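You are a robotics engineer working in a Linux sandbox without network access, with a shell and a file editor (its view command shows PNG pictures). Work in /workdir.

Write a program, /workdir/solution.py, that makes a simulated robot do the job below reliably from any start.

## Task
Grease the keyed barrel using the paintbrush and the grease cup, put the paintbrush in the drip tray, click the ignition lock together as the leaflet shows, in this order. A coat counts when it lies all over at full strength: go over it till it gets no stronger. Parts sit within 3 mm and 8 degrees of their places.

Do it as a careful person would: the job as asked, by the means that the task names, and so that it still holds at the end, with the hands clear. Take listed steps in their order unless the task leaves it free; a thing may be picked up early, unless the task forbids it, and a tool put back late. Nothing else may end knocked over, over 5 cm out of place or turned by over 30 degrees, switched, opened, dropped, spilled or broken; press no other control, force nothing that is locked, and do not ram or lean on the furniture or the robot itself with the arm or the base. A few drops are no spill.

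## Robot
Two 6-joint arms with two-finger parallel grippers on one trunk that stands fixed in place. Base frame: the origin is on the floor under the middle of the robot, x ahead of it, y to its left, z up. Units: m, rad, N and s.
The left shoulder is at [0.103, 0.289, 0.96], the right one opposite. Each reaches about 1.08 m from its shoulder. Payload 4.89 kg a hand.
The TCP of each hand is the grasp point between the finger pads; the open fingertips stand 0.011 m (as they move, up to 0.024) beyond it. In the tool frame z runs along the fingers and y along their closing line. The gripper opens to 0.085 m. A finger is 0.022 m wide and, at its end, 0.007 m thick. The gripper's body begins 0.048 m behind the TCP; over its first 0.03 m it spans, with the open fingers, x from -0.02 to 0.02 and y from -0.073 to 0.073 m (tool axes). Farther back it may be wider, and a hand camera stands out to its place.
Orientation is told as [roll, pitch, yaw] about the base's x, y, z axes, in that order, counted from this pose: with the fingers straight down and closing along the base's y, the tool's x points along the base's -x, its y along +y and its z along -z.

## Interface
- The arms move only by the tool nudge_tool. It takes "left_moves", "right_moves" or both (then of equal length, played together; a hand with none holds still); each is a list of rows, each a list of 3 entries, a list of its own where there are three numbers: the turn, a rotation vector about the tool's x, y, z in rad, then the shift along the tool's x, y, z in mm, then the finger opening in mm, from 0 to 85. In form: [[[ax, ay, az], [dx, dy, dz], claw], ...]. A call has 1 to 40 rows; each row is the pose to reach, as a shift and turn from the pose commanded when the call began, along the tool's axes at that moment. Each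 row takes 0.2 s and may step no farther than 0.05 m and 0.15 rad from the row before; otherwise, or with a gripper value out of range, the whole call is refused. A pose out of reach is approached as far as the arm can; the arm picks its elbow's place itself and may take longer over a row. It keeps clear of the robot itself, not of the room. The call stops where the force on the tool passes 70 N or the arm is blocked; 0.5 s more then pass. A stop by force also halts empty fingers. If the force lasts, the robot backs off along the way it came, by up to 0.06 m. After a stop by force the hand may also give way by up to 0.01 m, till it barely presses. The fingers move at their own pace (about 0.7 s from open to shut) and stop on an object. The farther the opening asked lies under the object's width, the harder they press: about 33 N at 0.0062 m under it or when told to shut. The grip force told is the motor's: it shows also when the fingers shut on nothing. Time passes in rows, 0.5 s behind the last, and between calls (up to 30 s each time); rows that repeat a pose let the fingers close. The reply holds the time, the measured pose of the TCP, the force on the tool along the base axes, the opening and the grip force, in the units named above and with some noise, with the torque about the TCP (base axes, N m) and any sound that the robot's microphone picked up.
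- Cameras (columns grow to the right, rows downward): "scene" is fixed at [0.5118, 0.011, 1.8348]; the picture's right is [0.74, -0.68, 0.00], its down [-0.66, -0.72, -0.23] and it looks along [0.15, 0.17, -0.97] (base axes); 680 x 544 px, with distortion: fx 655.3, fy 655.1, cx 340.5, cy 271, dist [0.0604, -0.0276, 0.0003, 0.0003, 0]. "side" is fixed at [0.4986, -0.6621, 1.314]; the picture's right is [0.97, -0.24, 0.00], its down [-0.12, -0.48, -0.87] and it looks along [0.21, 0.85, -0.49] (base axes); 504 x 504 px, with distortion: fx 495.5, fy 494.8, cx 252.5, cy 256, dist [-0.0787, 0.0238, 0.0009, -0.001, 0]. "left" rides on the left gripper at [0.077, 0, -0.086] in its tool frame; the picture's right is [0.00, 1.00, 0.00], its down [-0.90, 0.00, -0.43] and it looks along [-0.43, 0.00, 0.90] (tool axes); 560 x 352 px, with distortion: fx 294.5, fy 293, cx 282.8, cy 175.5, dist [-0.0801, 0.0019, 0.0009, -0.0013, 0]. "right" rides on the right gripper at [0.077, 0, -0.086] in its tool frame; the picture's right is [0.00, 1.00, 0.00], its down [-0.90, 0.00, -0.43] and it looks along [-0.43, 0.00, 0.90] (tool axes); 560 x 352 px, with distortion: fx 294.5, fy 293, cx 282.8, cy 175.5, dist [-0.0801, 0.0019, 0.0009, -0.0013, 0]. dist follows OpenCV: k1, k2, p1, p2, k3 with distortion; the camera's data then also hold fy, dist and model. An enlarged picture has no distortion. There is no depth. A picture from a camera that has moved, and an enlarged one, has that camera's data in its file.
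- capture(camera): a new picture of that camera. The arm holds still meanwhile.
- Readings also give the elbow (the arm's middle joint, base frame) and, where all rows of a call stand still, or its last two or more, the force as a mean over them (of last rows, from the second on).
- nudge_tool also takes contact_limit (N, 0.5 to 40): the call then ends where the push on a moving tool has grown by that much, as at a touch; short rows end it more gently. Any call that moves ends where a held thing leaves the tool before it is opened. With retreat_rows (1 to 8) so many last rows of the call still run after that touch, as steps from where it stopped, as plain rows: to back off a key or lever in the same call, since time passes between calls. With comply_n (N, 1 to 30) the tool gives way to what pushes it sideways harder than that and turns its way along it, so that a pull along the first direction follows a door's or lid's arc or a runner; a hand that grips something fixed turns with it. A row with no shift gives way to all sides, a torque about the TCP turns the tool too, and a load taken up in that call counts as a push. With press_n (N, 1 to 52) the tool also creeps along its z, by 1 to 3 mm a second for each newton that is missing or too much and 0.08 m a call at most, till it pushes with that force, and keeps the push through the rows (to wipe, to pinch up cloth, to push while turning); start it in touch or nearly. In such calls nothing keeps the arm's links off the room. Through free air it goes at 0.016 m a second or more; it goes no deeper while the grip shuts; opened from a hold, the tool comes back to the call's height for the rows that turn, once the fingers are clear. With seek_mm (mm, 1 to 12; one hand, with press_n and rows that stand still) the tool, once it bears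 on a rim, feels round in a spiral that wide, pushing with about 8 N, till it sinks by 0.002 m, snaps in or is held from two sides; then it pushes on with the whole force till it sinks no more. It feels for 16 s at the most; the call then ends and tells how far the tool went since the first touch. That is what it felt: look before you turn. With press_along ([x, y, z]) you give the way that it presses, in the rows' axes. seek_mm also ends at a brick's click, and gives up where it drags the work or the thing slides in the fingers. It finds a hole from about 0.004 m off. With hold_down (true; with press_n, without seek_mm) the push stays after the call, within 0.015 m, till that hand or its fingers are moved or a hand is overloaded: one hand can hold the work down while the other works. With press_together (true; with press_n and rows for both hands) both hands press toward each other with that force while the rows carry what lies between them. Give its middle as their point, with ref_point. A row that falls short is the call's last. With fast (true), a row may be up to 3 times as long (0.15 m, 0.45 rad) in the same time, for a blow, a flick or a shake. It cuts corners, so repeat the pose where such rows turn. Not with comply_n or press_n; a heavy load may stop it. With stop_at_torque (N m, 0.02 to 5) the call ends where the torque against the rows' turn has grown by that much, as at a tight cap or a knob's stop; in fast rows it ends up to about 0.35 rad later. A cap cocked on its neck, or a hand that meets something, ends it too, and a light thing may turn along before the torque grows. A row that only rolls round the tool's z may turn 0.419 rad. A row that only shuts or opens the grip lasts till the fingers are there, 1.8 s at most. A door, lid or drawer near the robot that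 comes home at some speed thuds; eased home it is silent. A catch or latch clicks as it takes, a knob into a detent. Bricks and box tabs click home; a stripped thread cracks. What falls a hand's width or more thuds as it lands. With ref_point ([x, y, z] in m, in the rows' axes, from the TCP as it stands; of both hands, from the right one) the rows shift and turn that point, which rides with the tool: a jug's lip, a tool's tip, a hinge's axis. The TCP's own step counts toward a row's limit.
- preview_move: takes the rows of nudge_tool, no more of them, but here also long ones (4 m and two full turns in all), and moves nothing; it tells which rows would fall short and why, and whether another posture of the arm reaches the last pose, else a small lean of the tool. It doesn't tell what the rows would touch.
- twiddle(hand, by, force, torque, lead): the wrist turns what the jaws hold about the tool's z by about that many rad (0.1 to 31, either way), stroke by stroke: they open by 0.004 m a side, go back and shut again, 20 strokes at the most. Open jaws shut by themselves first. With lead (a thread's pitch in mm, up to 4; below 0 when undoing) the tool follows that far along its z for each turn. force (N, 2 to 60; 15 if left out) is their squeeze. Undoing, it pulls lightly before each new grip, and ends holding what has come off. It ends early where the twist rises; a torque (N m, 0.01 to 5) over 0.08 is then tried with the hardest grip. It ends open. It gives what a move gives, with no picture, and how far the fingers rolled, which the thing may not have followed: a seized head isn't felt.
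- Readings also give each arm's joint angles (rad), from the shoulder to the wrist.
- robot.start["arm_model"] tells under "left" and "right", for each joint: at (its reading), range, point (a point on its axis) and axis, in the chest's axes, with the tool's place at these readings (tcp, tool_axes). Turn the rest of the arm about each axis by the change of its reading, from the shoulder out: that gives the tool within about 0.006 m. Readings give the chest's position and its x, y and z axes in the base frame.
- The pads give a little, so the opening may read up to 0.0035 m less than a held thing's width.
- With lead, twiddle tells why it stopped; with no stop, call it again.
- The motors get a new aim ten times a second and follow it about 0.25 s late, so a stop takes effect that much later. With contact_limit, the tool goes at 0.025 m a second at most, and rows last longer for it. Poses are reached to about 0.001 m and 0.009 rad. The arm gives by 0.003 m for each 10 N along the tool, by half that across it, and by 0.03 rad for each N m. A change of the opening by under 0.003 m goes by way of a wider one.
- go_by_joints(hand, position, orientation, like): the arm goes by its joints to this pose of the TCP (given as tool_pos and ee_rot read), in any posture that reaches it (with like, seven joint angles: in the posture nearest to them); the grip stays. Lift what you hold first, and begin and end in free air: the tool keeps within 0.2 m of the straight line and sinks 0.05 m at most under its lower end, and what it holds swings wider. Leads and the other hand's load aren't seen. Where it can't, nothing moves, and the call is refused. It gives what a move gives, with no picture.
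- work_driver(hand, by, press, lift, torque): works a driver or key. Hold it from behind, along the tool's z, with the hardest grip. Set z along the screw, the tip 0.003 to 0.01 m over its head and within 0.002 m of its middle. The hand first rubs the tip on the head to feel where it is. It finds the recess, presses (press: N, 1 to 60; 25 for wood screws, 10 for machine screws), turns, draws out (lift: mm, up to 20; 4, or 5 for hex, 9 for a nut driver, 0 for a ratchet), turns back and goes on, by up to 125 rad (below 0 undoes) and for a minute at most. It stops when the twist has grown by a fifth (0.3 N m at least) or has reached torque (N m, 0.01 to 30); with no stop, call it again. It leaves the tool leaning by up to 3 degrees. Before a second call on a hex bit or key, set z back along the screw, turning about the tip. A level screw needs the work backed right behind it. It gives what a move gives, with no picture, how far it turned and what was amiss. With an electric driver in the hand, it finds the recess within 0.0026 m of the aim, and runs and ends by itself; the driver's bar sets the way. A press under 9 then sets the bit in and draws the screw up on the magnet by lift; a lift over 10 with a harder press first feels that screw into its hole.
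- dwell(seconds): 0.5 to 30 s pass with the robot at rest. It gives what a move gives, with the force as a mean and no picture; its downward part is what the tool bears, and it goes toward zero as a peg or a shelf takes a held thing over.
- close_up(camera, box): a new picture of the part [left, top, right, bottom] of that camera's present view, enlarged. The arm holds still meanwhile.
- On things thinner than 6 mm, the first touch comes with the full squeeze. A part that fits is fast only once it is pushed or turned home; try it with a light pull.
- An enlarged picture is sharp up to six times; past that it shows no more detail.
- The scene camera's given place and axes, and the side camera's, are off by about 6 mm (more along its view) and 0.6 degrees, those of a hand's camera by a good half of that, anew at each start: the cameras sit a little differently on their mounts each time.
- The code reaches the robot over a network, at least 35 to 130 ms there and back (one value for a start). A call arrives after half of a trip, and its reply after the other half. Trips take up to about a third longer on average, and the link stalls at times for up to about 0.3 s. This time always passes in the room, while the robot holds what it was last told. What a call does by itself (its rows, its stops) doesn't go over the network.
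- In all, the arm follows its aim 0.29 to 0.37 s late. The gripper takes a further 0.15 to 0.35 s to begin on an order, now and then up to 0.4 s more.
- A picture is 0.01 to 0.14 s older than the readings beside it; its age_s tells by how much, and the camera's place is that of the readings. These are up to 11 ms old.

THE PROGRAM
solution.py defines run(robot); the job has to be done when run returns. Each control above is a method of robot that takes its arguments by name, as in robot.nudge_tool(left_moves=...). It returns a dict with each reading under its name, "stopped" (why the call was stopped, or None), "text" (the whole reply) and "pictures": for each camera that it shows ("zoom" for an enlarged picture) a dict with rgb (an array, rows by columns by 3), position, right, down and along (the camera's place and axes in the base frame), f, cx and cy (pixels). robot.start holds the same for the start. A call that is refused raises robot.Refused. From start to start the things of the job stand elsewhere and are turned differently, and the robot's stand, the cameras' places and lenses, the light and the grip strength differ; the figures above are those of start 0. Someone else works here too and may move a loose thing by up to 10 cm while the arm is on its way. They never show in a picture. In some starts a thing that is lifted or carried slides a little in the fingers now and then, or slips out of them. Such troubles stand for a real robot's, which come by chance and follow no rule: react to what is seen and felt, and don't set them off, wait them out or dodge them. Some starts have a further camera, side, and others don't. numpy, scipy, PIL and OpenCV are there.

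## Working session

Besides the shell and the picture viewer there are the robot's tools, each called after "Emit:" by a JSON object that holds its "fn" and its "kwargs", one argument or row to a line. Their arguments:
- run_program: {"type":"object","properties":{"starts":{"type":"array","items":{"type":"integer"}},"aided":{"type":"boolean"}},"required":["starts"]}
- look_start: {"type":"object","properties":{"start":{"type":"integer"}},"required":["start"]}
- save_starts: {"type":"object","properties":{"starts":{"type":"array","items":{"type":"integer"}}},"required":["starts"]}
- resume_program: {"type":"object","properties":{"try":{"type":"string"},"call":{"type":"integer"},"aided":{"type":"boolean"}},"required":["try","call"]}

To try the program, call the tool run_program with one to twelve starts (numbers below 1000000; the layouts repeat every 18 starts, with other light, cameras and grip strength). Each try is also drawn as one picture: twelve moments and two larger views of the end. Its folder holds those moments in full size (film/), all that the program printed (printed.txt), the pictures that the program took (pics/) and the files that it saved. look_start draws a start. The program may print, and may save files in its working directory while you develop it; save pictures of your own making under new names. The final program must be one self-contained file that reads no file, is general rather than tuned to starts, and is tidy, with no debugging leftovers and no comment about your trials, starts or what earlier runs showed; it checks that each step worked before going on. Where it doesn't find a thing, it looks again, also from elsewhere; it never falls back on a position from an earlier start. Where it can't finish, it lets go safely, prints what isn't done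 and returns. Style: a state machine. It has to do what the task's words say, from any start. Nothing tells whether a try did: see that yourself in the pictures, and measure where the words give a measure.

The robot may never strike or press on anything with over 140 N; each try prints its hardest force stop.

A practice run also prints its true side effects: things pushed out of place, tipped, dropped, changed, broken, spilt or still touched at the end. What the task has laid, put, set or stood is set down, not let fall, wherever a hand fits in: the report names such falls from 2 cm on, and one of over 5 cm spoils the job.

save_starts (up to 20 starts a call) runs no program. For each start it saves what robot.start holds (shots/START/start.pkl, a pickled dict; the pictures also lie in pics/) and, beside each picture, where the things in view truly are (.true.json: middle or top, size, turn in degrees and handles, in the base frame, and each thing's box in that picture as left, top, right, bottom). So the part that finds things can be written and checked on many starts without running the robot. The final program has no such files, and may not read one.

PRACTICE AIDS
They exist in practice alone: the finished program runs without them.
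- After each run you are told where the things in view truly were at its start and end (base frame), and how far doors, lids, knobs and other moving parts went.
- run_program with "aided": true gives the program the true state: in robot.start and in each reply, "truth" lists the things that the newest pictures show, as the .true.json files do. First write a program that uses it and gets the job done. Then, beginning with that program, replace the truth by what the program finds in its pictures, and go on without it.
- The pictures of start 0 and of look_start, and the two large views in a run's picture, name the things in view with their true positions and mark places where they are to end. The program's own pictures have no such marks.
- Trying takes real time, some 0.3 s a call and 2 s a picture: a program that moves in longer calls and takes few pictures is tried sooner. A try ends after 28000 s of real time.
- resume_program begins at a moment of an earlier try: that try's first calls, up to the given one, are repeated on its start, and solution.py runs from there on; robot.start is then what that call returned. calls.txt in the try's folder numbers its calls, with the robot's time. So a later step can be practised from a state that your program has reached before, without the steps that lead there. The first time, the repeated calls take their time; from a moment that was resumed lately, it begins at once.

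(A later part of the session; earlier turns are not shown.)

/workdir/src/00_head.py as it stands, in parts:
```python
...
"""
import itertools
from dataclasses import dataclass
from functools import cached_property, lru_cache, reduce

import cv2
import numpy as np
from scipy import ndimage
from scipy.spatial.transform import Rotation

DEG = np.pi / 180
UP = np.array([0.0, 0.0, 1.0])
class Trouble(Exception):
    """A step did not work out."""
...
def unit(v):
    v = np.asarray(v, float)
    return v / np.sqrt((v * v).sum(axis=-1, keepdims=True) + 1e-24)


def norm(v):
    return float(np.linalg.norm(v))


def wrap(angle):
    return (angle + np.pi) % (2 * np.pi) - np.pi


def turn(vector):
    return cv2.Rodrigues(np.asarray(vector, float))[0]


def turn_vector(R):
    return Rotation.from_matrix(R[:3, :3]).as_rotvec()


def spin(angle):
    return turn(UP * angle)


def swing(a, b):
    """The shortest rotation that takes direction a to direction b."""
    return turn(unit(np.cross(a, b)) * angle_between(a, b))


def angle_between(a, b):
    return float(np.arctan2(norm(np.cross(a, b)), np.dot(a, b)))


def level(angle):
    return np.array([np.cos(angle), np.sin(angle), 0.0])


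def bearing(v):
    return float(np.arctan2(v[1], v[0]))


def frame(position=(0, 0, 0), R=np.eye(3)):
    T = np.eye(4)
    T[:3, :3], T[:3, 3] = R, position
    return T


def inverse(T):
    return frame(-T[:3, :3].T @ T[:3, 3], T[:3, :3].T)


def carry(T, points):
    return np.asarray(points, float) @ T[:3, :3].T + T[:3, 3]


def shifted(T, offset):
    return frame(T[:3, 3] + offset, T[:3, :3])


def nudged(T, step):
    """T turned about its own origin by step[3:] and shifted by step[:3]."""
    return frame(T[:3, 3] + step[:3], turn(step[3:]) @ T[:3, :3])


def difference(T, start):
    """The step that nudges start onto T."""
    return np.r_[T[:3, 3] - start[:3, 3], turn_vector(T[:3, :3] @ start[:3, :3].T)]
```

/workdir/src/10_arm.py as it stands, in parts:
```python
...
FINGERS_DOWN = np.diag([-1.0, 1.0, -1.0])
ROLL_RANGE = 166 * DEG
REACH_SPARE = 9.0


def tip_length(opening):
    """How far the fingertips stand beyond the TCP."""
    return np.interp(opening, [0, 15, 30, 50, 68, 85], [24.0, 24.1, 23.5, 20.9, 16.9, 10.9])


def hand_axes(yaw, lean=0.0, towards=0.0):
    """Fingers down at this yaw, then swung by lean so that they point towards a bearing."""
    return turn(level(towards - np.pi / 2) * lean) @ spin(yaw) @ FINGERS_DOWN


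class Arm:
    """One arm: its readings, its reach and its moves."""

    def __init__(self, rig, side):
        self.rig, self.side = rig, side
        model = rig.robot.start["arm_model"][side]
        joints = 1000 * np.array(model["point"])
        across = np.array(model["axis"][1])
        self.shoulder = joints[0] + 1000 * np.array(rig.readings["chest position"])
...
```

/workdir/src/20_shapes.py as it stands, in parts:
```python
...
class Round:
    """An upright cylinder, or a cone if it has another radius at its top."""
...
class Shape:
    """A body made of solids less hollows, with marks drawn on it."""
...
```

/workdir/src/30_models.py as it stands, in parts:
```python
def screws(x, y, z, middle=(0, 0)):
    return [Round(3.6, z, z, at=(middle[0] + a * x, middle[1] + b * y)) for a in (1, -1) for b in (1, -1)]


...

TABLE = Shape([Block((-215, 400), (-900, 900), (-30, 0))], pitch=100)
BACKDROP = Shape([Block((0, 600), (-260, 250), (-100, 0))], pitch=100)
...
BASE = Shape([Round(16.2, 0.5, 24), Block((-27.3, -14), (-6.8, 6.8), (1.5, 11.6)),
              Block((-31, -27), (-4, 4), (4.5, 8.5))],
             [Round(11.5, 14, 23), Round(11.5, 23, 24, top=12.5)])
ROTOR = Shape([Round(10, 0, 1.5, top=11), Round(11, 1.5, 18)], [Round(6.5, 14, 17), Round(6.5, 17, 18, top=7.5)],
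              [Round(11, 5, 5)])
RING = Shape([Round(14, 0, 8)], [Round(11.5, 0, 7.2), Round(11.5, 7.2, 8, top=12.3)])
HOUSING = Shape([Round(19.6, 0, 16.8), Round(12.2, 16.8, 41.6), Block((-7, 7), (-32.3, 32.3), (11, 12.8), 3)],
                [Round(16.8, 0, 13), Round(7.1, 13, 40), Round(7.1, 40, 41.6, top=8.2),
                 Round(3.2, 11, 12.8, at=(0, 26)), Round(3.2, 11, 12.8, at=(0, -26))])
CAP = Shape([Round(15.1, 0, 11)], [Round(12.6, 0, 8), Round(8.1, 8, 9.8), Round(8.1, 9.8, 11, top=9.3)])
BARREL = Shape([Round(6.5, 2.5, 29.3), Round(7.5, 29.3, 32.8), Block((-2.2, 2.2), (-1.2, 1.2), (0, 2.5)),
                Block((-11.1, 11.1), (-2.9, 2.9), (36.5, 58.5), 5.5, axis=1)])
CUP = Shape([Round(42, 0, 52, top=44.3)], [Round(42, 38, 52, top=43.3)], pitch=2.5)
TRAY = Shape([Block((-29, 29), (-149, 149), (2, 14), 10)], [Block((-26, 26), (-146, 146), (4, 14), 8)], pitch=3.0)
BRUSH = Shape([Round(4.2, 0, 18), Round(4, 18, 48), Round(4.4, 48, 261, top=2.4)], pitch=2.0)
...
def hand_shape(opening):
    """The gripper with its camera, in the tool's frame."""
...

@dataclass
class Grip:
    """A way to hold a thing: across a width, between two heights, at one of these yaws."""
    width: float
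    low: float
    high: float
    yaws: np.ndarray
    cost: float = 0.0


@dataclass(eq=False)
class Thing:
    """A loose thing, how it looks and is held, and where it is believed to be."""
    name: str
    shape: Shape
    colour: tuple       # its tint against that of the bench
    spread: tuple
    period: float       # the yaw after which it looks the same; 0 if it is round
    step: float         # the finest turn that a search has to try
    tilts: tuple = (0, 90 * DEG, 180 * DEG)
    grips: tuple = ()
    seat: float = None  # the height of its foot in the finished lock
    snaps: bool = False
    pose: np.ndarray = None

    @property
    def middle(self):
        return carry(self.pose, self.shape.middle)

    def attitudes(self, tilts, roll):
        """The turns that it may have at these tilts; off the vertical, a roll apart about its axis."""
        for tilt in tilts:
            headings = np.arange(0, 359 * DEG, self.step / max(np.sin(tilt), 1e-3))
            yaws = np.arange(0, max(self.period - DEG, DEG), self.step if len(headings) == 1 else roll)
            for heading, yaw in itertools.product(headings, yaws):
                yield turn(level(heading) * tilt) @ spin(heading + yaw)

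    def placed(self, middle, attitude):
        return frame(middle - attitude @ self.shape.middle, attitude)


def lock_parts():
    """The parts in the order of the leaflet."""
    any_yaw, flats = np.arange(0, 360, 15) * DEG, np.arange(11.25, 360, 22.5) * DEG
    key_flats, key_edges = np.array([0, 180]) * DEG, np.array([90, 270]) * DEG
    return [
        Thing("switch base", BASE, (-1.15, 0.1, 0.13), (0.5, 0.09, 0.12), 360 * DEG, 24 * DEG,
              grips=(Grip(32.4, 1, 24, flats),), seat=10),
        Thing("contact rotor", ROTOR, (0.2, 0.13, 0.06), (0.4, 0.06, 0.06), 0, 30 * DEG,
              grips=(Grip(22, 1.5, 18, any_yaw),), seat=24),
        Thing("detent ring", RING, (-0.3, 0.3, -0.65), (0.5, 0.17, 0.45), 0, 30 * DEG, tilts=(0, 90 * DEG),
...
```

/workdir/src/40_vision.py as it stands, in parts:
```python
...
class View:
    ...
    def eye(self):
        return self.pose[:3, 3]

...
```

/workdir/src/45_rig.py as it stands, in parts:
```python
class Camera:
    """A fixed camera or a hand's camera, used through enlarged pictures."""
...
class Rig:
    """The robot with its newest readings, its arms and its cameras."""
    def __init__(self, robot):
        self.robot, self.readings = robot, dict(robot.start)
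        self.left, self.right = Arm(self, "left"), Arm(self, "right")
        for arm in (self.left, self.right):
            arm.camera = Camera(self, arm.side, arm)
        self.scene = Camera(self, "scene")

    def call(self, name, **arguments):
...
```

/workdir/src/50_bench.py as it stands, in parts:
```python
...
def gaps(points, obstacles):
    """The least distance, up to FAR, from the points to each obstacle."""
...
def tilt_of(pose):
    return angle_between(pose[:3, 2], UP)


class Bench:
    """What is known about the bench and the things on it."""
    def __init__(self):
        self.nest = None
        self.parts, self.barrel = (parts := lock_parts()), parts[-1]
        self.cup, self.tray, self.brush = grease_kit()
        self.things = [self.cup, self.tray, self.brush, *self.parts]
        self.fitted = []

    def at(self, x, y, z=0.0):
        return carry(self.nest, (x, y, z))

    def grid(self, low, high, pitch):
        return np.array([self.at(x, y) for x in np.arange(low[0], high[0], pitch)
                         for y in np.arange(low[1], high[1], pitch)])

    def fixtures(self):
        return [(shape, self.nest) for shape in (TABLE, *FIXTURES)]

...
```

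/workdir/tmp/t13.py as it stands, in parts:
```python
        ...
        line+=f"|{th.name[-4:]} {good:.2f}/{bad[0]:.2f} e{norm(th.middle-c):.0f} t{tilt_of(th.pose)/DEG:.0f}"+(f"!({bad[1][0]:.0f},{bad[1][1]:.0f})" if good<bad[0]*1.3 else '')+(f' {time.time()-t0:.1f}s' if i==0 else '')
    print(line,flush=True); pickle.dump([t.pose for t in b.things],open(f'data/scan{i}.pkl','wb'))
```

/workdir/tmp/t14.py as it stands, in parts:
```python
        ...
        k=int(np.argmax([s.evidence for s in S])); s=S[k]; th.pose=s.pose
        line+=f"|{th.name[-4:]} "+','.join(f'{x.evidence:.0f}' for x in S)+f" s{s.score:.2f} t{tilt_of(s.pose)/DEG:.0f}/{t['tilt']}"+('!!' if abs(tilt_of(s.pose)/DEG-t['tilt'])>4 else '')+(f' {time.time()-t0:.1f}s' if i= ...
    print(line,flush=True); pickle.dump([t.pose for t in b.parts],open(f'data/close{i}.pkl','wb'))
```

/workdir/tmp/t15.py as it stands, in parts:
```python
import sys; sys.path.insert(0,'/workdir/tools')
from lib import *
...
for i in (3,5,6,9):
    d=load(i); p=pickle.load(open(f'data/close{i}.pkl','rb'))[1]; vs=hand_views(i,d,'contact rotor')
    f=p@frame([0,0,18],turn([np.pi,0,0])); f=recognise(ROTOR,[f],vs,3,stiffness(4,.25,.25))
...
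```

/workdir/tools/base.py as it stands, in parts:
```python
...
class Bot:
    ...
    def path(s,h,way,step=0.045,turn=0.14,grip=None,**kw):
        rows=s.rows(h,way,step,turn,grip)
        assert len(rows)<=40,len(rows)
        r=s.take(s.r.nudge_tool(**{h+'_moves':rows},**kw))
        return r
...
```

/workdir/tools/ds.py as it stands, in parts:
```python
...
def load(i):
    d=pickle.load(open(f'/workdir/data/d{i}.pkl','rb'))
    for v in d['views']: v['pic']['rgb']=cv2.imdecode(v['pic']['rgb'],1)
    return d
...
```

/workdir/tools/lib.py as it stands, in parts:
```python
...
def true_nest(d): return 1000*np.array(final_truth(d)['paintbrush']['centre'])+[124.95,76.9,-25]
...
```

View /workdir/tmp/a.png

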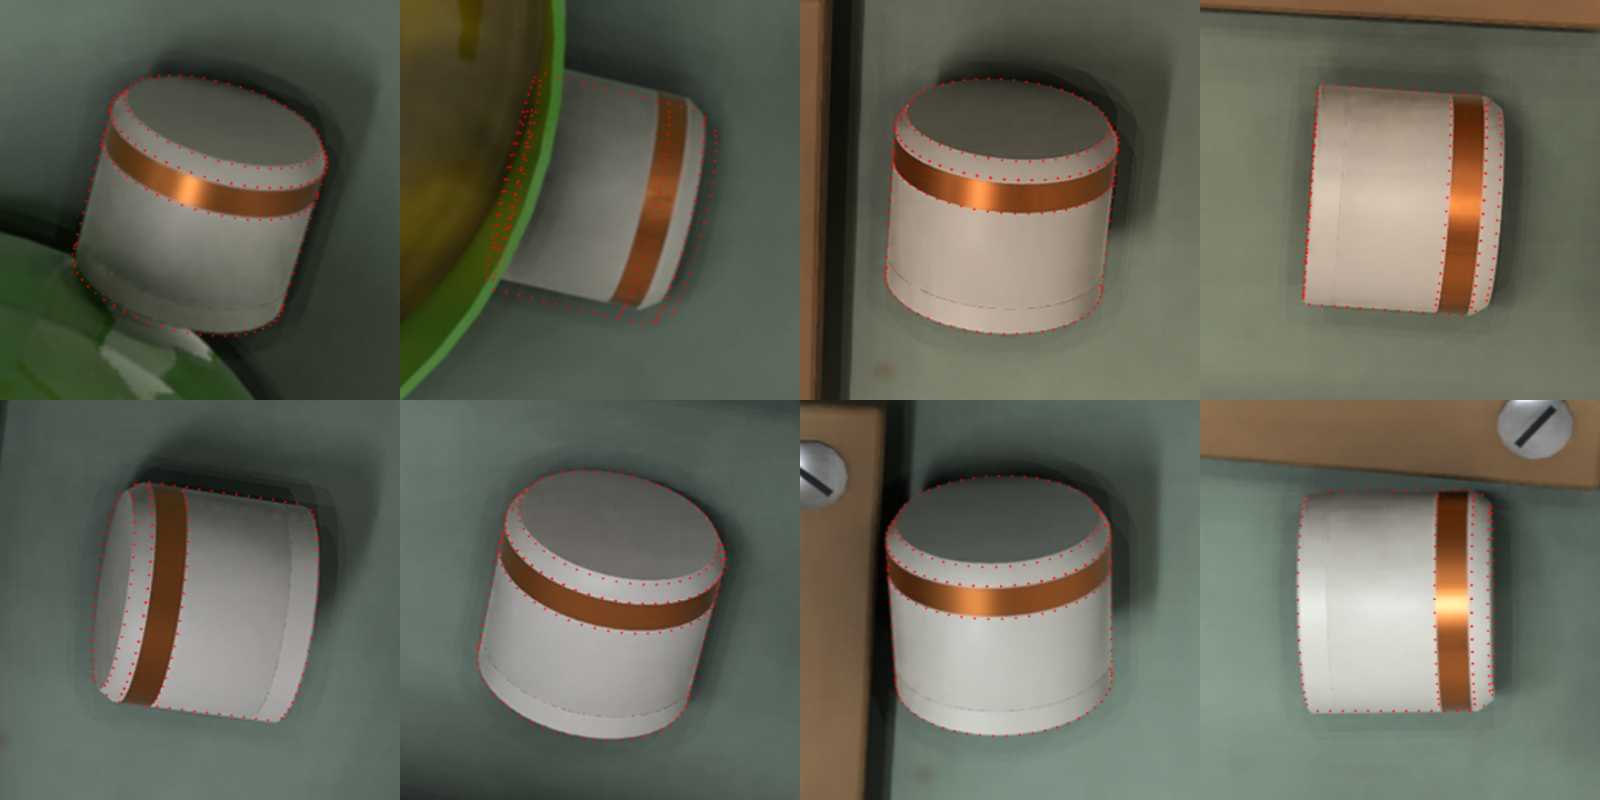

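```bash
cd /workdir; python3 - <<'E'
s=open('src/10_arm.py').read()
a=s.index('class Arm:')
s=s[:a]+'''@dataclass
class Load:
    """What a hand holds, where it sits in the tool's frame, and the width that it is held by."""
    thing: "Thing"
    seat: np.ndarray
    width: float


class Arm:
    """One arm: its readings, its reach and its moves."""

    def __init__(self, rig, side):
        self.rig, self.side = rig, side
        model = rig.robot.start["arm_model"][side]
        joints = 1000 * np.array(model["point"])
        across = np.array(model["axis"][1])
        self.shoulder = joints[0] + 1000 * np.array(rig.readings["chest position"])
        self.offset = float((joints[6] - joints[0]) @ across)
        flat = joints - np.outer(joints @ across, across)
        self.span = norm(flat[3] - flat[1]) + norm(flat[4] - flat[3])
        wrist = joints[5] + across * ((joints[6] - joints[5]) @ across)
        self.wrist_link = abs(float((joints[6] - joints[5]) @ model["axis"][5]))
        self.hand_length = float((1000 * np.array(model["tcp"]) - wrist) @ model["tool_axes"][2])
        self.outward = np.sign(self.shoulder[1])
        self.rest = frame(self.shoulder + (340, 140 * self.outward, 60), hand_axes(20 * DEG * self.outward))
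        self.aim, self.jaw, self.load = self.pose, min(WIDE, self.opening), None

    def reading(self, name):
        return np.array(self.rig.readings[f"{self.side}_{name}"], float)

    @property
    def pose(self):
        axes = Rotation.from_euler("xyz", self.reading("ee_rot")).as_matrix() @ FINGERS_DOWN
        return frame(1000 * self.reading("tool_pos"), axes)

    @property
    def opening(self):
        return 1000 * float(self.reading("gripper_width"))

    @property
    def carried(self):
        return self.pose @ self.load.seat

    def wrist(self, T):
        """For a hand pose: the middle of the wrist, the link that leads to it, and the bearing of the arm."""
        middle = T[:3, 3] - self.hand_length * T[:3, 2]
        out = middle - self.shoulder
        heading = bearing(out) - math.asin(max(-1.0, min(1.0, self.offset / norm(out[:2]))))
        return middle, unit(cross(T[:3, 2], level(heading + np.pi / 2))), heading

    def joints(self, T):
        """The middles of the three wrist joints."""
        middle, link, heading = self.wrist(T)
        second = middle - self.wrist_link * link
        return np.array([middle, second, second - self.offset * level(heading + np.pi / 2)])

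    def spare(self, T):
        """How much reach is left at a hand pose."""
        stretch = norm(self.joints(T)[2] - self.shoulder)
        return min(self.span - stretch, stretch - 220)

    def roll(self, T):
        link = self.wrist(T)[1]
        return math.atan2(-T[:3, 1] @ link, -T[:3, 0] @ link)

    def reaches(self, T):
        return self.spare(T) > REACH_SPARE and abs(self.roll(T)) < ROLL_RANGE

    def heading(self, point):
        return self.wrist(frame(point, FINGERS_DOWN))[2]

    def room(self, T, other):
        """About how far this arm, at a hand pose, stays from the other arm as that stands."""
        def balls(arm, pose):
            joints = arm.joints(pose)
            forearm = joints[2] + np.outer((90, 180), unit(arm.shoulder + 300 * UP - joints[2]))
            return np.vstack([carry(pose, [(0, 0, -5), (0, 0, -65), (80, 0, -100), (0, 0, -150)]), joints, forearm])

        radii = np.array([40, 72, 30, 48, 55, 55, 60, 60, 60])
        apart = np.linalg.norm(balls(self, T)[:, None] - balls(other, other.aim), axis=2)
        return float((apart - radii - radii[:, None]).min())

    def split(self, T):
        """Position, lean vector and a yaw that is unwrapped as the wrist can take it."""
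        lean = swing(-UP, T[:3, 2])
        yaw, near = bearing(-(lean.T @ T[:3, 0])), self.wrist(T)[2] + self.roll(T)
        return np.r_[T[:3, 3], turn_vector(lean), near + wrap(yaw - near)]

    @staticmethod
    def join(v):
        return frame(v[:3], turn(v[3:6]) @ spin(v[6]) @ FINGERS_DOWN)

    def steps(self, way, step, swivel=0.14):
        """Poses, a step or a swivel apart, from the present aim through the poses of the way."""
        poses, last = [], self.split(self.aim)
        for goal in map(self.split, way):
            change = goal - last
            count = max(1, math.ceil(max(norm(change[:3]) / step, (norm(change[3:6]) + abs(change[6])) / swivel)))
            poses += [self.join(last + change * k / count) for k in range(1, count + 1)]
            last = goal
        return poses

    def drawn_in(self, T):
        """The pose drawn towards the shoulder as far as the reach needs."""
        for _ in range(30):
            if self.spare(T) > REACH_SPARE / 2:
                break
            T = shifted(T, -4 * level(bearing(T[:3, 3] - self.shoulder)))
        return T

    def play(self, poses, **options):
        """Runs the poses as rows. Tells whether a touch ended them; any other hitch is a Trouble."""
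        feeling = bool({"contact_limit", "press_n"} & set(options))
        for first in range(0, len(poses), 40):
            batch = poses[first:first + 40]
            local = [inverse(self.aim) @ T for T in batch]
            rows = [[turn_vector(T).tolist(), T[:3, 3].tolist(), float(self.jaw)] for T in local]
            stopped = self.rig.call("nudge_tool", **{self.side + "_moves": rows}, **options)["stopped"]
            error = difference(self.pose, batch[-1])
            arrived = not stopped and "press_n" not in options and norm(error[:3]) < 3 and norm(error[3:]) < 0.03
            self.aim = nudged(batch[-1], 0.25 * error) if arrived else self.pose
            self.rig.check_loads()
            if not feeling and (stopped or norm(error[:3]) > 8):
                raise Trouble(f"the {self.side} arm did not arrive: {stopped or 'it fell short'}")
            if stopped:
                return True
        return False

    def move(self, *way, step=45.0, **options):
        return self.play(self.steps(way, step), **options)

    def feel(self, goal, limit, step=2.0):
        """Creeps towards the goal; tells whether it touched something on the way."""
        return self.move(goal, step=step, contact_limit=limit)

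    def press(self, way, force, rows=4, **options):
        along = self.aim[:3, :3].T @ way
        self.play([self.aim] * rows, press_n=force, press_along=along.tolist(), **options)

    def settle(self, goal, within=0.5):
        """Small corrections till the measured pose is near the goal."""
        for _ in range(3):
            error = difference(goal, self.pose)
            if norm(error[:3]) < within:
                break
            self.move(nudged(self.aim, 0.8 * error))

    def set_jaw(self, opening):
        self.jaw = opening
        self.play([self.aim])


'''
s=s.replace("REACH_SPARE = 9.0\n","REACH_SPARE = 9.0\nWIDE = 85.0\n")
open('src/10_arm.py','w').write(s)

s=open('src/00_head.py').read()
s=s.replace("import itertools\n","import itertools\nimport math\n").replace("from dataclasses import dataclass\n","from dataclasses import dataclass\nfrom enum import Enum, auto\n").replace("from scipy import ndimage\n","")
s=s.replace('''    return float(np.linalg.norm(v))
''','''    return math.hypot(*v)


def cross(a, b):
    return np.array([a[1] * b[2] - a[2] * b[1], a[2] * b[0] - a[0] * b[2], a[0] * b[1] - a[1] * b[0]])
''')
s=s.replace("turn(unit(np.cross(a, b))","turn(unit(cross(a, b))").replace("float(np.arctan2(norm(np.cross(a, b)), np.dot(a, b)))","math.atan2(norm(cross(a, b)), np.dot(a, b))")
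s=s.replace("np.array([np.cos(angle), np.sin(angle), 0.0])","np.array([math.cos(angle), math.sin(angle), 0.0])").replace("float(np.arctan2(v[1], v[0]))","math.atan2(v[1], v[0])")
open('src/00_head.py','w').write(s)

s=open('src/45_rig.py').read()
s=s.replace('''        for arm in (self.left, self.right):
            arm.camera = Camera(self, arm.side, arm)
        self.scene = Camera(self, "scene")
''','''        self.arms = (self.left, self.right)
        for arm in self.arms:
            arm.camera = Camera(self, arm.side, arm)
        self.scene = Camera(self, "scene")

    def other(self, arm):
        return self.left if arm is self.right else self.right
''')
s=s.rstrip('\n')+'''

    def check_loads(self):
        for arm in self.arms:
            if arm.load and arm.opening < 0.5 * arm.load.width:
                thing, arm.load = arm.load.thing, None
                raise Trouble(f"the {thing.name} slipped out of the {arm.side} hand")


'''
open('src/45_rig.py','w').write(s)

s=open('src/30_models.py').read()
s=s.replace("Round(10, 0, 1.5, top=11), Round(11, 1.5, 18)","Round(9.8, 0, 1.9, top=11), Round(11, 1.9, 18)")
a=s.index('@dataclass\nclass Grip')
s=s[:a]+'''@dataclass(eq=False)
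class Grip:
    """A way to hold a thing: across a width, between two heights, at one of these yaws."""
    width: float
    low: float
    high: float
    yaws: np.ndarray
    cost: float = 0.0


@dataclass(eq=False)
class Thing:
    """A loose thing: how it looks and is held, and where it is believed to be."""
    name: str
    shape: Shape
    colour: tuple               # its tint against that of the bench
    spread: tuple
    period: float = 0.0         # the yaw after which it looks the same; 0 if it is round
    step: float = 30 * DEG      # how far apart the turns are that a search tries
    usual: tuple = (UPRIGHT,)   # the tilts at which it mostly rests
    rare: tuple = ()
    warm_at: float = None       # a height at which it is redder than as far from its other end
    grips: tuple = ()
    seat: float = None          # the height of its foot in the finished lock
    snaps: bool = False
    pose: np.ndarray = None

    @property
    def middle(self):
        return carry(self.pose, self.shape.middle)

    def attitudes(self, tilts, roll):
        """The turns that it may have at these tilts; off the vertical, a roll apart about its axis."""
        for tilt in tilts:
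            headings = np.arange(0, 359 * DEG, self.step / max(np.sin(tilt), 1e-3))
            yaws = np.arange(0, max(self.period - DEG, DEG), self.step if len(headings) == 1 else roll)
            for heading, yaw in itertools.product(headings, yaws):
                yield turn(level(heading) * tilt) @ spin(heading + yaw)

    def placed(self, middle, attitude):
        return frame(middle - attitude @ self.shape.middle, attitude)


ANY_YAW = np.arange(0, 360, 15) * DEG
FACETS = np.arange(11.25, 360, 22.5) * DEG
KEY_FLATS = Grip(6.4, 38, 58, np.array([0, 180]) * DEG)
KEY_EDGES = Grip(22.6, 42, 53, np.array([90, 270]) * DEG, cost=1.0)
HANDLE = Grip(8.0, 75, 110, ANY_YAW)


def lock_parts():
    """The parts in the order of the leaflet."""
    return [
        Thing("switch base", BASE, (-1.15, 0.1, 0.13), (0.5, 0.09, 0.12), 360 * DEG, 24 * DEG,
              rare=(LYING, INVERTED), grips=(Grip(32.4, 1, 24, FACETS),), seat=10),
        Thing("contact rotor", ROTOR, (0.2, 0.13, 0.06), (0.4, 0.06, 0.06), usual=(UPRIGHT, LYING),
              rare=(INVERTED,), warm_at=3.5, grips=(Grip(22, 2, 18, ANY_YAW),), seat=24),
        Thing("detent ring", RING, (-0.3, 0.3, -0.65), (0.5, 0.17, 0.45),
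              rare=(LYING, INVERTED), grips=(Grip(28, 0, 8, ANY_YAW),), seat=34),
        Thing("ignition housing", HOUSING, (-0.3, 0.06, 0.12), (0.9, 0.05, 0.06), 180 * DEG, 20 * DEG,
              rare=(LYING, INVERTED), grips=(Grip(24.4, 17, 41.5, FACETS), Grip(39.2, 0, 16.5, FACETS, cost=1.5)),
              seat=29, snaps=True),
        Thing("face cap", CAP, (-0.1, 0.12, 0.06), (0.8, 0.06, 0.06),
              rare=(LYING, INVERTED), grips=(Grip(30.2, 0, 11, ANY_YAW),), seat=63, snaps=True),
        Thing("keyed barrel", BARREL, (-0.85, 0.07, 0.1), (0.5, 0.08, 0.1), 180 * DEG, 20 * DEG,
              usual=(UPRIGHT, LYING), grips=(KEY_FLATS, KEY_EDGES), seat=39, snaps=True)]


def grease_kit():
    """The cup, the tray and the brush."""
    return [Thing("grease cup", CUP, (-0.75, 0.22, -0.65), (0.6, 0.25, 0.5)),
            Thing("drip tray", TRAY, (-0.05, 0.09, 0.1), (0.6, 0.06, 0.07), 180 * DEG, 3 * DEG),
            Thing("paintbrush", BRUSH, (-0.1, 0.33, -1.1), (0.5, 0.2, 0.7), step=3 * DEG, usual=(LYING,),
                  warm_at=226, grips=(HANDLE,))]


'''
s=s.replace("@dataclass(eq=False)\nclass Grip","UPRIGHT, LYING, INVERTED = 0.0, 90 * DEG, 180 * DEG\n\n\n@dataclass(eq=False)\nclass Grip")
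s=s.replace("def screws(","# ---------------------------------------------------------------- the things of the job\n\ndef screws(")
s=s.replace("TABLE = Shape(","BRUSH_ON_REST = frame((-125, 53.6, 25), turn([90 * DEG, 0, 0]))\n\n# What the hands keep clear of besides: the bench, the leaflet behind the work and the next station's kit.\nTABLE = Shape(")
open('src/30_models.py','w').write(s)

s=open('src/50_bench.py').read()
s=s.replace('''        self.parts, self.barrel = (parts := lock_parts()), parts[-1]
''','''        self.parts = lock_parts()
        self.barrel = self.parts[-1]
''')
s=s.rstrip('\n')+'''

    def free_spots(self, thing, count=3):
        """Flat places, well apart, where the thing can stand clear of the others and of the nest."""
        spots = []
        others = np.vstack([carry(other.pose, other.shape.samples[::4, :3]) for other in self.loose(thing)])
        rim = np.array([(thing.shape.radius + 4) * level(angle) for angle in ANY_YAW] + [np.zeros(3)])
        for point in self.grid((-160, 40), (70, 330), 15):
            heights = [gaps([place + 10 * UP], self.fixtures()).min() for place in point + rim[::3]]
            if np.ptp(heights) < 0.5:
                room = min(np.linalg.norm((others - point)[:, :2], axis=1).min(), norm(point - self.at(0, 0)) - 35)
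                spots.append((min(room, 95) - 0.08 * norm(point - self.at(-60, 80)), point + (10 - heights[0]) * UP))
        chosen = []
        for _, point in sorted(spots, key=lambda entry: -entry[0]):
            if len(chosen) < count and all(norm(point - other) > 55 for other in chosen):
                chosen.append(point)
        return chosen


'''
open('src/50_bench.py','w').write(s)
E
cat > src/55_plan.py <<'E'
# ---------------------------------------------------------------- planning grasps

PLAY = 8.0          # the fingers open by this much more than the width that they are to hold
HOVER = 42.0        # the hand waits this far above its grasp
MOST_LEAN = 66 * DEG
LEANS = DEG * np.array([0, 7, -7, 15, -15] + [sign * a for a in range(25, 125, 10) for sign in (1, -1)])


@dataclass
class Stance:
    """A hand's pose on a grip, in the thing's frame and before its yaw about the thing's axis."""
    grip: Grip
    lean: float
    pose: np.ndarray
    cost: float


@dataclass
class Plan:
    arm: Arm
    width: float
    grasp: np.ndarray   # the hand's pose at the thing
    goal: np.ndarray    # the thing's pose when it is put down
    cost: float


def stances(grips, leans):
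    """The stances in which the pads cover enough of the grip, the firmest first."""
    found = []
    for grip, lean, share, depth in itertools.product(grips, leans, (0.2, 0.5, 0.8), (2, 4, 6.5, 10)):
        axes = FINGERS_DOWN @ turn([0, lean, 0])
        tips = UP * (grip.low + share * (grip.high - grip.low)) + depth * axes[:, 2]
        on_pad = (np.outer(np.arange(grip.low + 0.25, grip.high, 0.5), UP) - tips) @ axes
        covered = 0.5 * np.sum((np.abs(on_pad[:, 0]) < 10) & (on_pad[:, 2] < -0.7))
        if covered >= 4:
            cost = grip.cost + 0.8 * abs(math.sin(lean)) + max(0, 14 - covered) / 5 + max(0, 5 - depth) * abs(lean) / 4
            found.append(Stance(grip, lean, frame(tips - tip_length(grip.width) * axes[:, 2], axes), cost))
    return sorted(found, key=lambda stance: stance.cost)


@lru_cache(maxsize=None)
def hand_points(width):
    """Points on a hand that is about to close on this width."""
    shut = hand_shape(width).samples[:, :3]
    return np.vstack([hand_shape(width + PLAY).samples[::2, :3], shut[shut[:, 2] > 18]])


def way_out(hand):
    """The steepest way up along the faces of the pads."""
    return unit(UP - hand[:3, 1] * hand[2, 1])


def arm_points(arm, hand, points):
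    """Points of the hand and its load, and the sides of the wrist that face the bench and the leaflet."""
    joints = arm.joints(hand)
    return np.vstack([carry(hand, points), joints - 62 * UP, joints + 62 * unit((1, 0, -0.6))])


def strain(arm, hand, width, obstacles):
    """How awkward a hand pose is to reach and how tight it is there; infinite if it will not do."""
    if -hand[2, 2] < math.cos(MOST_LEAN):
        return np.inf
    hover = shifted(hand, HOVER * way_out(hand))
    spare, roll = min(arm.spare(hand), arm.spare(hover)), abs(arm.roll(hand))
    if spare < REACH_SPARE or roll > ROLL_RANGE - 10 * DEG:
        return np.inf
    points = arm_points(arm, hand, hand_points(width))
    clear = gaps(points, obstacles)
    if clear.min() < 0.8 or gaps(points + 16 * way_out(hand), obstacles).min() < 0.8:
        return np.inf
    return 3 * np.sum(np.maximum(0, 1 - clear / 6) ** 2) + max(0, 25 - spare) / 25 + 0.08 * roll + 1 + hand[2, 2]


def landing(arm, seat, width, goals, obstacles):
    """The least awkward hand pose that brings a thing, seated so in the hand, to one of the goals."""
    best, unseat = (np.inf, None), inverse(seat)
    for cost, goal in goals:
        if cost < best[0] - 0.3:
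            hand = goal @ unseat
            best = min(best, (cost + strain(arm, hand, width, obstacles), hand), key=lambda entry: entry[0])
    return best


def plan_move(thing, goals, any_yaw, choices, arms, obstacles):
    """The best way to take the thing to one of the goals, which are pairs of cost and pose; or None."""
    best = None
    for stance in choices:
        if best and stance.cost > best.cost - 0.2:
            break
        width, landings = stance.grip.width, {}
        for arm, yaw in itertools.product(arms, stance.grip.yaws):
            hold, key = frame(R=spin(yaw)) @ stance.pose, (arm, None if any_yaw else yaw)
            grasp = thing.pose @ hold
            floor = stance.cost + (landings[key][0] if key in landings else 0)
            if floor >= (best.cost if best else np.inf):
                continue
            cost = stance.cost + strain(arm, grasp, width, obstacles)
            if cost == np.inf or thing.shape.distance(carry(hold, hand_shape(width + 4).samples[:, :3])).min() < 1:
                continue
            if key not in landings:
                landings[key] = landing(arm, inverse(hold), width, goals, obstacles)
            cost += landings[key][0]
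            if cost < (best.cost if best else np.inf):
                best = Plan(arm, width, grasp, landings[key][1] @ inverse(hold), cost)
    return best


class Planner:
    """Chooses the goals for a thing and finds the grasp that takes it there."""

    def __init__(self, bench, arms):
        self.bench, self.arms = bench, arms

    def seat_goals(self, part):
        yaws = np.arange(0, 359 * DEG, part.period) if part.period else ANY_YAW
        return [(0.0, self.bench.nest @ frame(part.seat * UP, spin(yaw))) for yaw in yaws]

    def spot_goals(self, part, attitude=np.eye(3)):
        lift = -(part.shape.samples[:, :3] @ attitude[2]).min()
        return [(0.3 * rank, frame(spot + lift * UP, spin(yaw) @ attitude))
                for rank, spot in enumerate(self.bench.free_spots(part)) for yaw in ANY_YAW[::2]]

    def to_seat(self, part, *without):
        goals = self.seat_goals(part)
        loose = [(other.shape, other.pose) for other in self.bench.loose(part, *self.bench.fitted, *without)]
        if gaps(carry(goals[0][1], part.shape.samples[:, :3]), loose).min() < 4:
            return None
        return plan_move(part, goals, not part.period, stances(part.grips, LEANS[:7]), self.arms,
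                         self.bench.obstacles(part, *without))

    def to_spot(self, part, *without):
        """To a free place, upright if that can be done at once and else on its side."""
        choices, obstacles = stances(part.grips, LEANS), self.bench.obstacles(part, *without)
        plan = plan_move(part, self.spot_goals(part), True, choices, self.arms, obstacles)
        if plan is None and tilt_of(part.pose) > 50 * DEG:
            axis = part.pose[:3, 2]
            sides = [axis] if abs(axis[2]) < 0.7 else [part.pose[:3, 0], part.pose[:3, 1]]
            for side in sides:
                lying = swing(axis, level(bearing(side))) @ part.pose[:3, :3]
                plan = plan or plan_move(part, self.spot_goals(part, lying), False, choices, self.arms, obstacles)
        return plan

    def in_the_way(self, part, planner):
        """A loose part near this one or near the nest without which the planner finds a way; or None."""
        def distance(other):
            return min(norm(other.middle - part.middle), norm(other.middle - self.bench.at(0, 0)))

        others = sorted((p for p in self.bench.loose(part, *self.bench.fitted) if p in self.bench.parts), key=distance)
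        others = [other for other in others if distance(other) < 100]
        for count in range(1, len(others) + 1):
            if planner(part, *others[:count]):
                return others[count - 1]
        return None


E
cat > tmp/t16.py <<'E'
import sys; sys.path.insert(0,'/workdir/tools')
from lib import *
class Rb:
    def __init__(s,st): s.start=st
def desc(p,th):
    if p is None: return 'none'
    h=inverse(th.pose)@p.grasp; tips=carry(h,[0,0,tip_length(p.width)]); H=p.goal@h
    return f"{p.arm.side[0]} c{p.cost:.1f} w{p.width:.0f} a{angle_between(h[:3,2],-UP)/DEG:.0f} z{tips[2]:.0f} src{angle_between(p.grasp[:3,2],-UP)/DEG:.0f} gt{tilt_of(p.goal)/DEG:.0f}"
for i in range(int(sys.argv[1]),18,2):
    d=pickle.load(open(f'data/d{i}.pkl','rb')); rig=Rig(Rb(d['start'])); b=Bench(); b.nest=frame(true_nest(d)); P=Planner(b,rig.arms)
    for th,p in zip(b.things,pickle.load(open(f'data/scan{i}.pkl','rb'))): th.pose=p
    for th,p in zip(b.parts,pickle.load(open(f'data/close{i}.pkl','rb'))): th.pose=shifted(p,UP*.4)
    b.brush.pose=b.nest@BRUSH_ON_REST; t0=time.time(); line=f'{i:2d} '
    p=P.to_spot(b.barrel); line+='BARREL '+desc(p,b.barrel)+f' {(p.goal[:3,3]-b.nest[:3,3]).round()}'; b.barrel.pose=p.goal; b.brush.pose=None
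    for th in b.parts:
        line+=f'\n    {th.name[-4:]} '
        for k in range(4):
            p=P.to_seat(th); line+=desc(p,th)
            if p: break
            o=P.in_the_way(th,P.to_seat) or th
            p=P.to_spot(o); line+=f' -> stage {o.name} '+desc(p,o)+' -> '
            if p is None: break
            o.pose=p.goal
        if p is None: break
        th.pose=p.goal; b.fitted.append(th)
    print(line.replace('\n   ',' |'),f'{time.time()-t0:.0f}s',flush=True)
E
export OMP_NUM_THREADS=1 OPENBLAS_NUM_THREADS=1; time (python3 tmp/t16.py 0 > tmp/o0 & python3 tmp/t16.py 1 > tmp/o1; wait); sort -n tmp/o0 tmp/o1
```

```text
 0 BARREL l c0.1 w6 a0 z40 src0 gt0 [-130.  160.    0.] | base r c0.9 w32 a0 z13 src1 gt0 | otor l c2.8 w22 a0 z13 src0 gt0 | ring l c5.1 w28 a0 z2 src1 gt0 | sing l c0.1 w24 a0 z20 src0 gt0 |  cap r c2.9 w30 a0 z5 src2 gt0 | rrel l c0.1 w6 a0 z40 src0 gt0 21s
 1 BARREL r c0.1 w6 a0 z40 src0 gt0 [-160.  130.    0.] | base l c0.9 w32 a0 z13 src0 gt0 | otor l c2.9 w22 a0 z13 src1 gt0 | ring l c5.4 w28 a0 z2 src0 gt0 | sing l c0.3 w24 a0 z19 src0 gt0 |  cap l c3.2 w30 a0 z5 src0 gt0 | rrel l c0.2 w6 a7 z42 src7 gt0 18s
 2 BARREL l c0.1 w6 a0 z40 src1 gt0 [-130.  160.    0.] | base r c1.0 w32 a0 z13 src0 gt0 | otor l c3.5 w22 a7 z13 src7 gt0 | ring l c6.6 w28 a0 z2 src29 gt0 | sing l c0.3 w24 a7 z23 src7 gt0 |  cap r c3.0 w30 a0 z5 src27 gt0 | rrel r c0.2 w6 a0 z40 src0 gt0 19s
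 3 BARREL l c0.0 w6 a0 z40 src0 gt0 [-25. 130.   8.] | base l c0.9 w32 a0 z13 src1 gt0 | otor none -> stage contact rotor l c2.2 w22 a105 z6 src15 gt90 -> none -> stage contact rotor l c3.3 w22 a65 z13 src25 gt0 -> l c2.8 w22 a0 z13 src0 gt0 | ring l c5.2 w28 a0 z2 src1 gt0 | sing l c0.1 w24 a0 z20 src1 gt0 |  cap l c3.1 w30 a7 z5 src32 gt0 | rrel l c0.1 w6 a0 z40 src0 gt0 44s
 4 BARREL l c0.0 w6 a0 z40 src0 gt0 [-40. 130.   8.] | base l c1.0 w32 a0 z13 src0 gt0 | otor r c2.8 w22 a0 z13 src0 gt0 | ring l c5.4 w28 a0 z2 src1 gt0 | sing l c0.0 w24 a0 z20 src0 gt0 |  cap l c2.7 w30 a0 z5 src1 gt0 | rrel l c0.1 w6 a0 z40 src0 gt0 27s
 5 BARREL l c4.5 w23 a95 z44 src1 gt90 [-10. 295.   7.] | base r c1.0 w32 a0 z13 src1 gt0 | otor none -> stage contact rotor r c4.0 w22 a85 z10 src16 gt90 -> none -> stage contact rotor l c3.4 w22 a65 z13 src25 gt0 -> r c2.8 w22 a0 z13 src0 gt0 | ring l c4.3 w28 a0 z2 src1 gt0 | sing r c0.1 w24 a0 z20 src0 gt0 |  cap l c2.5 w30 a0 z4 src0 gt0 | rrel none -> stage keyed barrel l c5.9 w23 a65 z43 src25 gt0 -> r c0.1 w6 a0 z41 src0 gt0 66s
 6 BARREL l c0.2 w6 a0 z42 src0 gt0 [-115.  265.    0.] | base l c0.8 w32 a0 z13 src1 gt0 | otor none -> stage contact rotor l c1.9 w22 a105 z6 src15 gt90 -> none -> stage contact rotor l c1.2 w22 a85 z10 src5 gt90 -> none -> stage contact rotor l c1.2 w22 a85 z10 src5 gt90 -> none -> stage contact rotor l c1.2 w22 a85 z10 src5 gt90 ->  | ring l c3.7 w28 a0 z2 src1 gt0 | sing l c0.3 w24 a0 z19 src0 gt0 |  cap l c2.9 w30 a7 z5 src6 gt0 | rrel l c0.2 w6 a7 z42 src7 gt0 57s
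 7 BARREL l c0.1 w6 a0 z40 src1 gt0 [-115.  265.    0.] | base l c0.9 w32 a0 z13 src0 gt0 | otor l c2.8 w22 a0 z13 src0 gt0 | ring r c4.7 w28 a0 z2 src0 gt0 | sing l c0.0 w24 a0 z20 src0 gt0 |  cap r c2.8 w30 a0 z5 src2 gt0 | rrel l c0.1 w6 a0 z40 src0 gt0 30s
 8 BARREL l c0.1 w6 a0 z40 src1 gt0 [-25. 175.   8.] | base r c1.0 w32 a0 z13 src2 gt0 | otor r c2.8 w22 a0 z13 src0 gt0 | ring l c7.5 w28 a7 z2 src24 gt0 | sing l c0.1 w24 a0 z20 src0 gt0 |  cap r c2.7 w30 a0 z5 src5 gt0 | rrel l c0.1 w6 a0 z40 src0 gt0 38s
 9 BARREL l c0.0 w6 a0 z40 src1 gt0 [-40. 130.   8.] | base r c0.9 w32 a0 z13 src0 gt0 | otor none -> stage contact rotor r c7.6 w22 a75 z9 src22 gt90 -> none -> stage contact rotor l c3.3 w22 a65 z13 src25 gt0 -> r c2.8 w22 a0 z13 src0 gt0 | ring r c4.7 w28 a0 z2 src1 gt0 | sing r c0.1 w24 a0 z20 src0 gt0 |  cap l c2.4 w30 a15 z3 src1 gt0 | rrel l c0.1 w6 a0 z40 src0 gt0 67s
10 BARREL l c0.1 w6 a0 z40 src1 gt0 [-40. 145.   8.] | base l c1.0 w32 a0 z13 src1 gt0 | otor l c2.8 w22 a0 z13 src0 gt0 | ring l c5.9 w28 a0 z2 src1 gt0 | sing l c0.7 w24 a25 z28 src25 gt0 |  cap r c3.6 w30 a25 z5 src12 gt0 | rrel l c0.2 w6 a7 z42 src7 gt0 23s
11 BARREL l c5.3 w23 a85 z51 src4 gt90 [  5. 130.  15.] | base l c1.0 w32 a0 z13 src0 gt0 | otor l c2.8 w22 a0 z13 src1 gt0 | ring l c5.5 w28 a0 z2 src0 gt0 | sing l c0.0 w24 a0 z20 src0 gt0 |  cap l c2.4 w30 a15 z3 src1 gt0 | rrel none -> stage keyed barrel l c4.0 w23 a85 z51 src5 gt90 -> none -> stage keyed barrel l c5.7 w23 a65 z43 src25 gt0 -> r c0.1 w6 a0 z41 src0 gt0 48s
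12 BARREL l c0.1 w6 a0 z40 src1 gt0 [-40. 160.   8.] | base l c1.0 w32 a0 z13 src0 gt0 | otor l c2.8 w22 a0 z13 src0 gt0 | ring l c6.2 w28 a0 z2 src6 gt0 | sing l c0.0 w24 a0 z20 src0 gt0 |  cap l c2.8 w30 a0 z5 src0 gt0 | rrel l c0.1 w6 a0 z40 src0 gt0 27s
13 BARREL l c0.1 w6 a0 z40 src1 gt0 [-145.  160.    0.] | base r c0.9 w32 a0 z13 src0 gt0 | otor r c2.8 w22 a0 z13 src0 gt0 | ring l c6.0 w28 a0 z2 src1 gt0 | sing r c0.1 w24 a0 z20 src20 gt0 |  cap r c2.7 w30 a0 z5 src1 gt0 | rrel r c0.2 w6 a0 z40 src0 gt0 35s
14 BARREL l c0.1 w6 a0 z40 src0 gt0 [-25. 295.   0.] | base l c1.0 w32 a0 z13 src0 gt0 | otor none -> stage contact rotor l c1.6 w22 a15 z9 src15 gt0 -> l c2.8 w22 a0 z13 src0 gt0 | ring none -> stage detent ring none ->  34s
15 BARREL l c0.1 w6 a0 z40 src0 gt0 [-115.  265.    0.] | base l c0.9 w32 a0 z13 src0 gt0 | otor r c2.8 w22 a0 z13 src0 gt0 | ring l c4.7 w28 a0 z2 src1 gt0 | sing l c0.0 w24 a0 z20 src0 gt0 |  cap l c2.8 w30 a0 z5 src1 gt0 | rrel l c0.1 w6 a0 z40 src0 gt0 27s
16 BARREL l c0.1 w6 a0 z40 src1 gt0 [-25. 175.   8.] | base l c0.9 w32 a0 z13 src0 gt0 | otor l c2.8 w22 a0 z13 src0 gt0 | ring r c5.1 w28 a0 z2 src0 gt0 | sing l c0.1 w24 a0 z20 src0 gt0 |  cap r c3.0 w30 a0 z5 src2 gt0 | rrel l c0.1 w6 a0 z40 src0 gt0 33s
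17 BARREL l c0.2 w6 a0 z42 src0 gt0 [-40. 130.   8.] | base l c1.0 w32 a0 z13 src1 gt0 | otor l c2.8 w22 a0 z13 src1 gt0 | ring l c4.6 w28 a0 z2 src1 gt0 | sing l c0.0 w24 a0 z20 src0 gt0 |  cap l c2.6 w30 a0 z5 src2 gt0 | rrel l c0.2 w6 a0 z40 src0 gt0 25s
real	6m0.523s
user	10m28.907s
sys	0m0.596s
```

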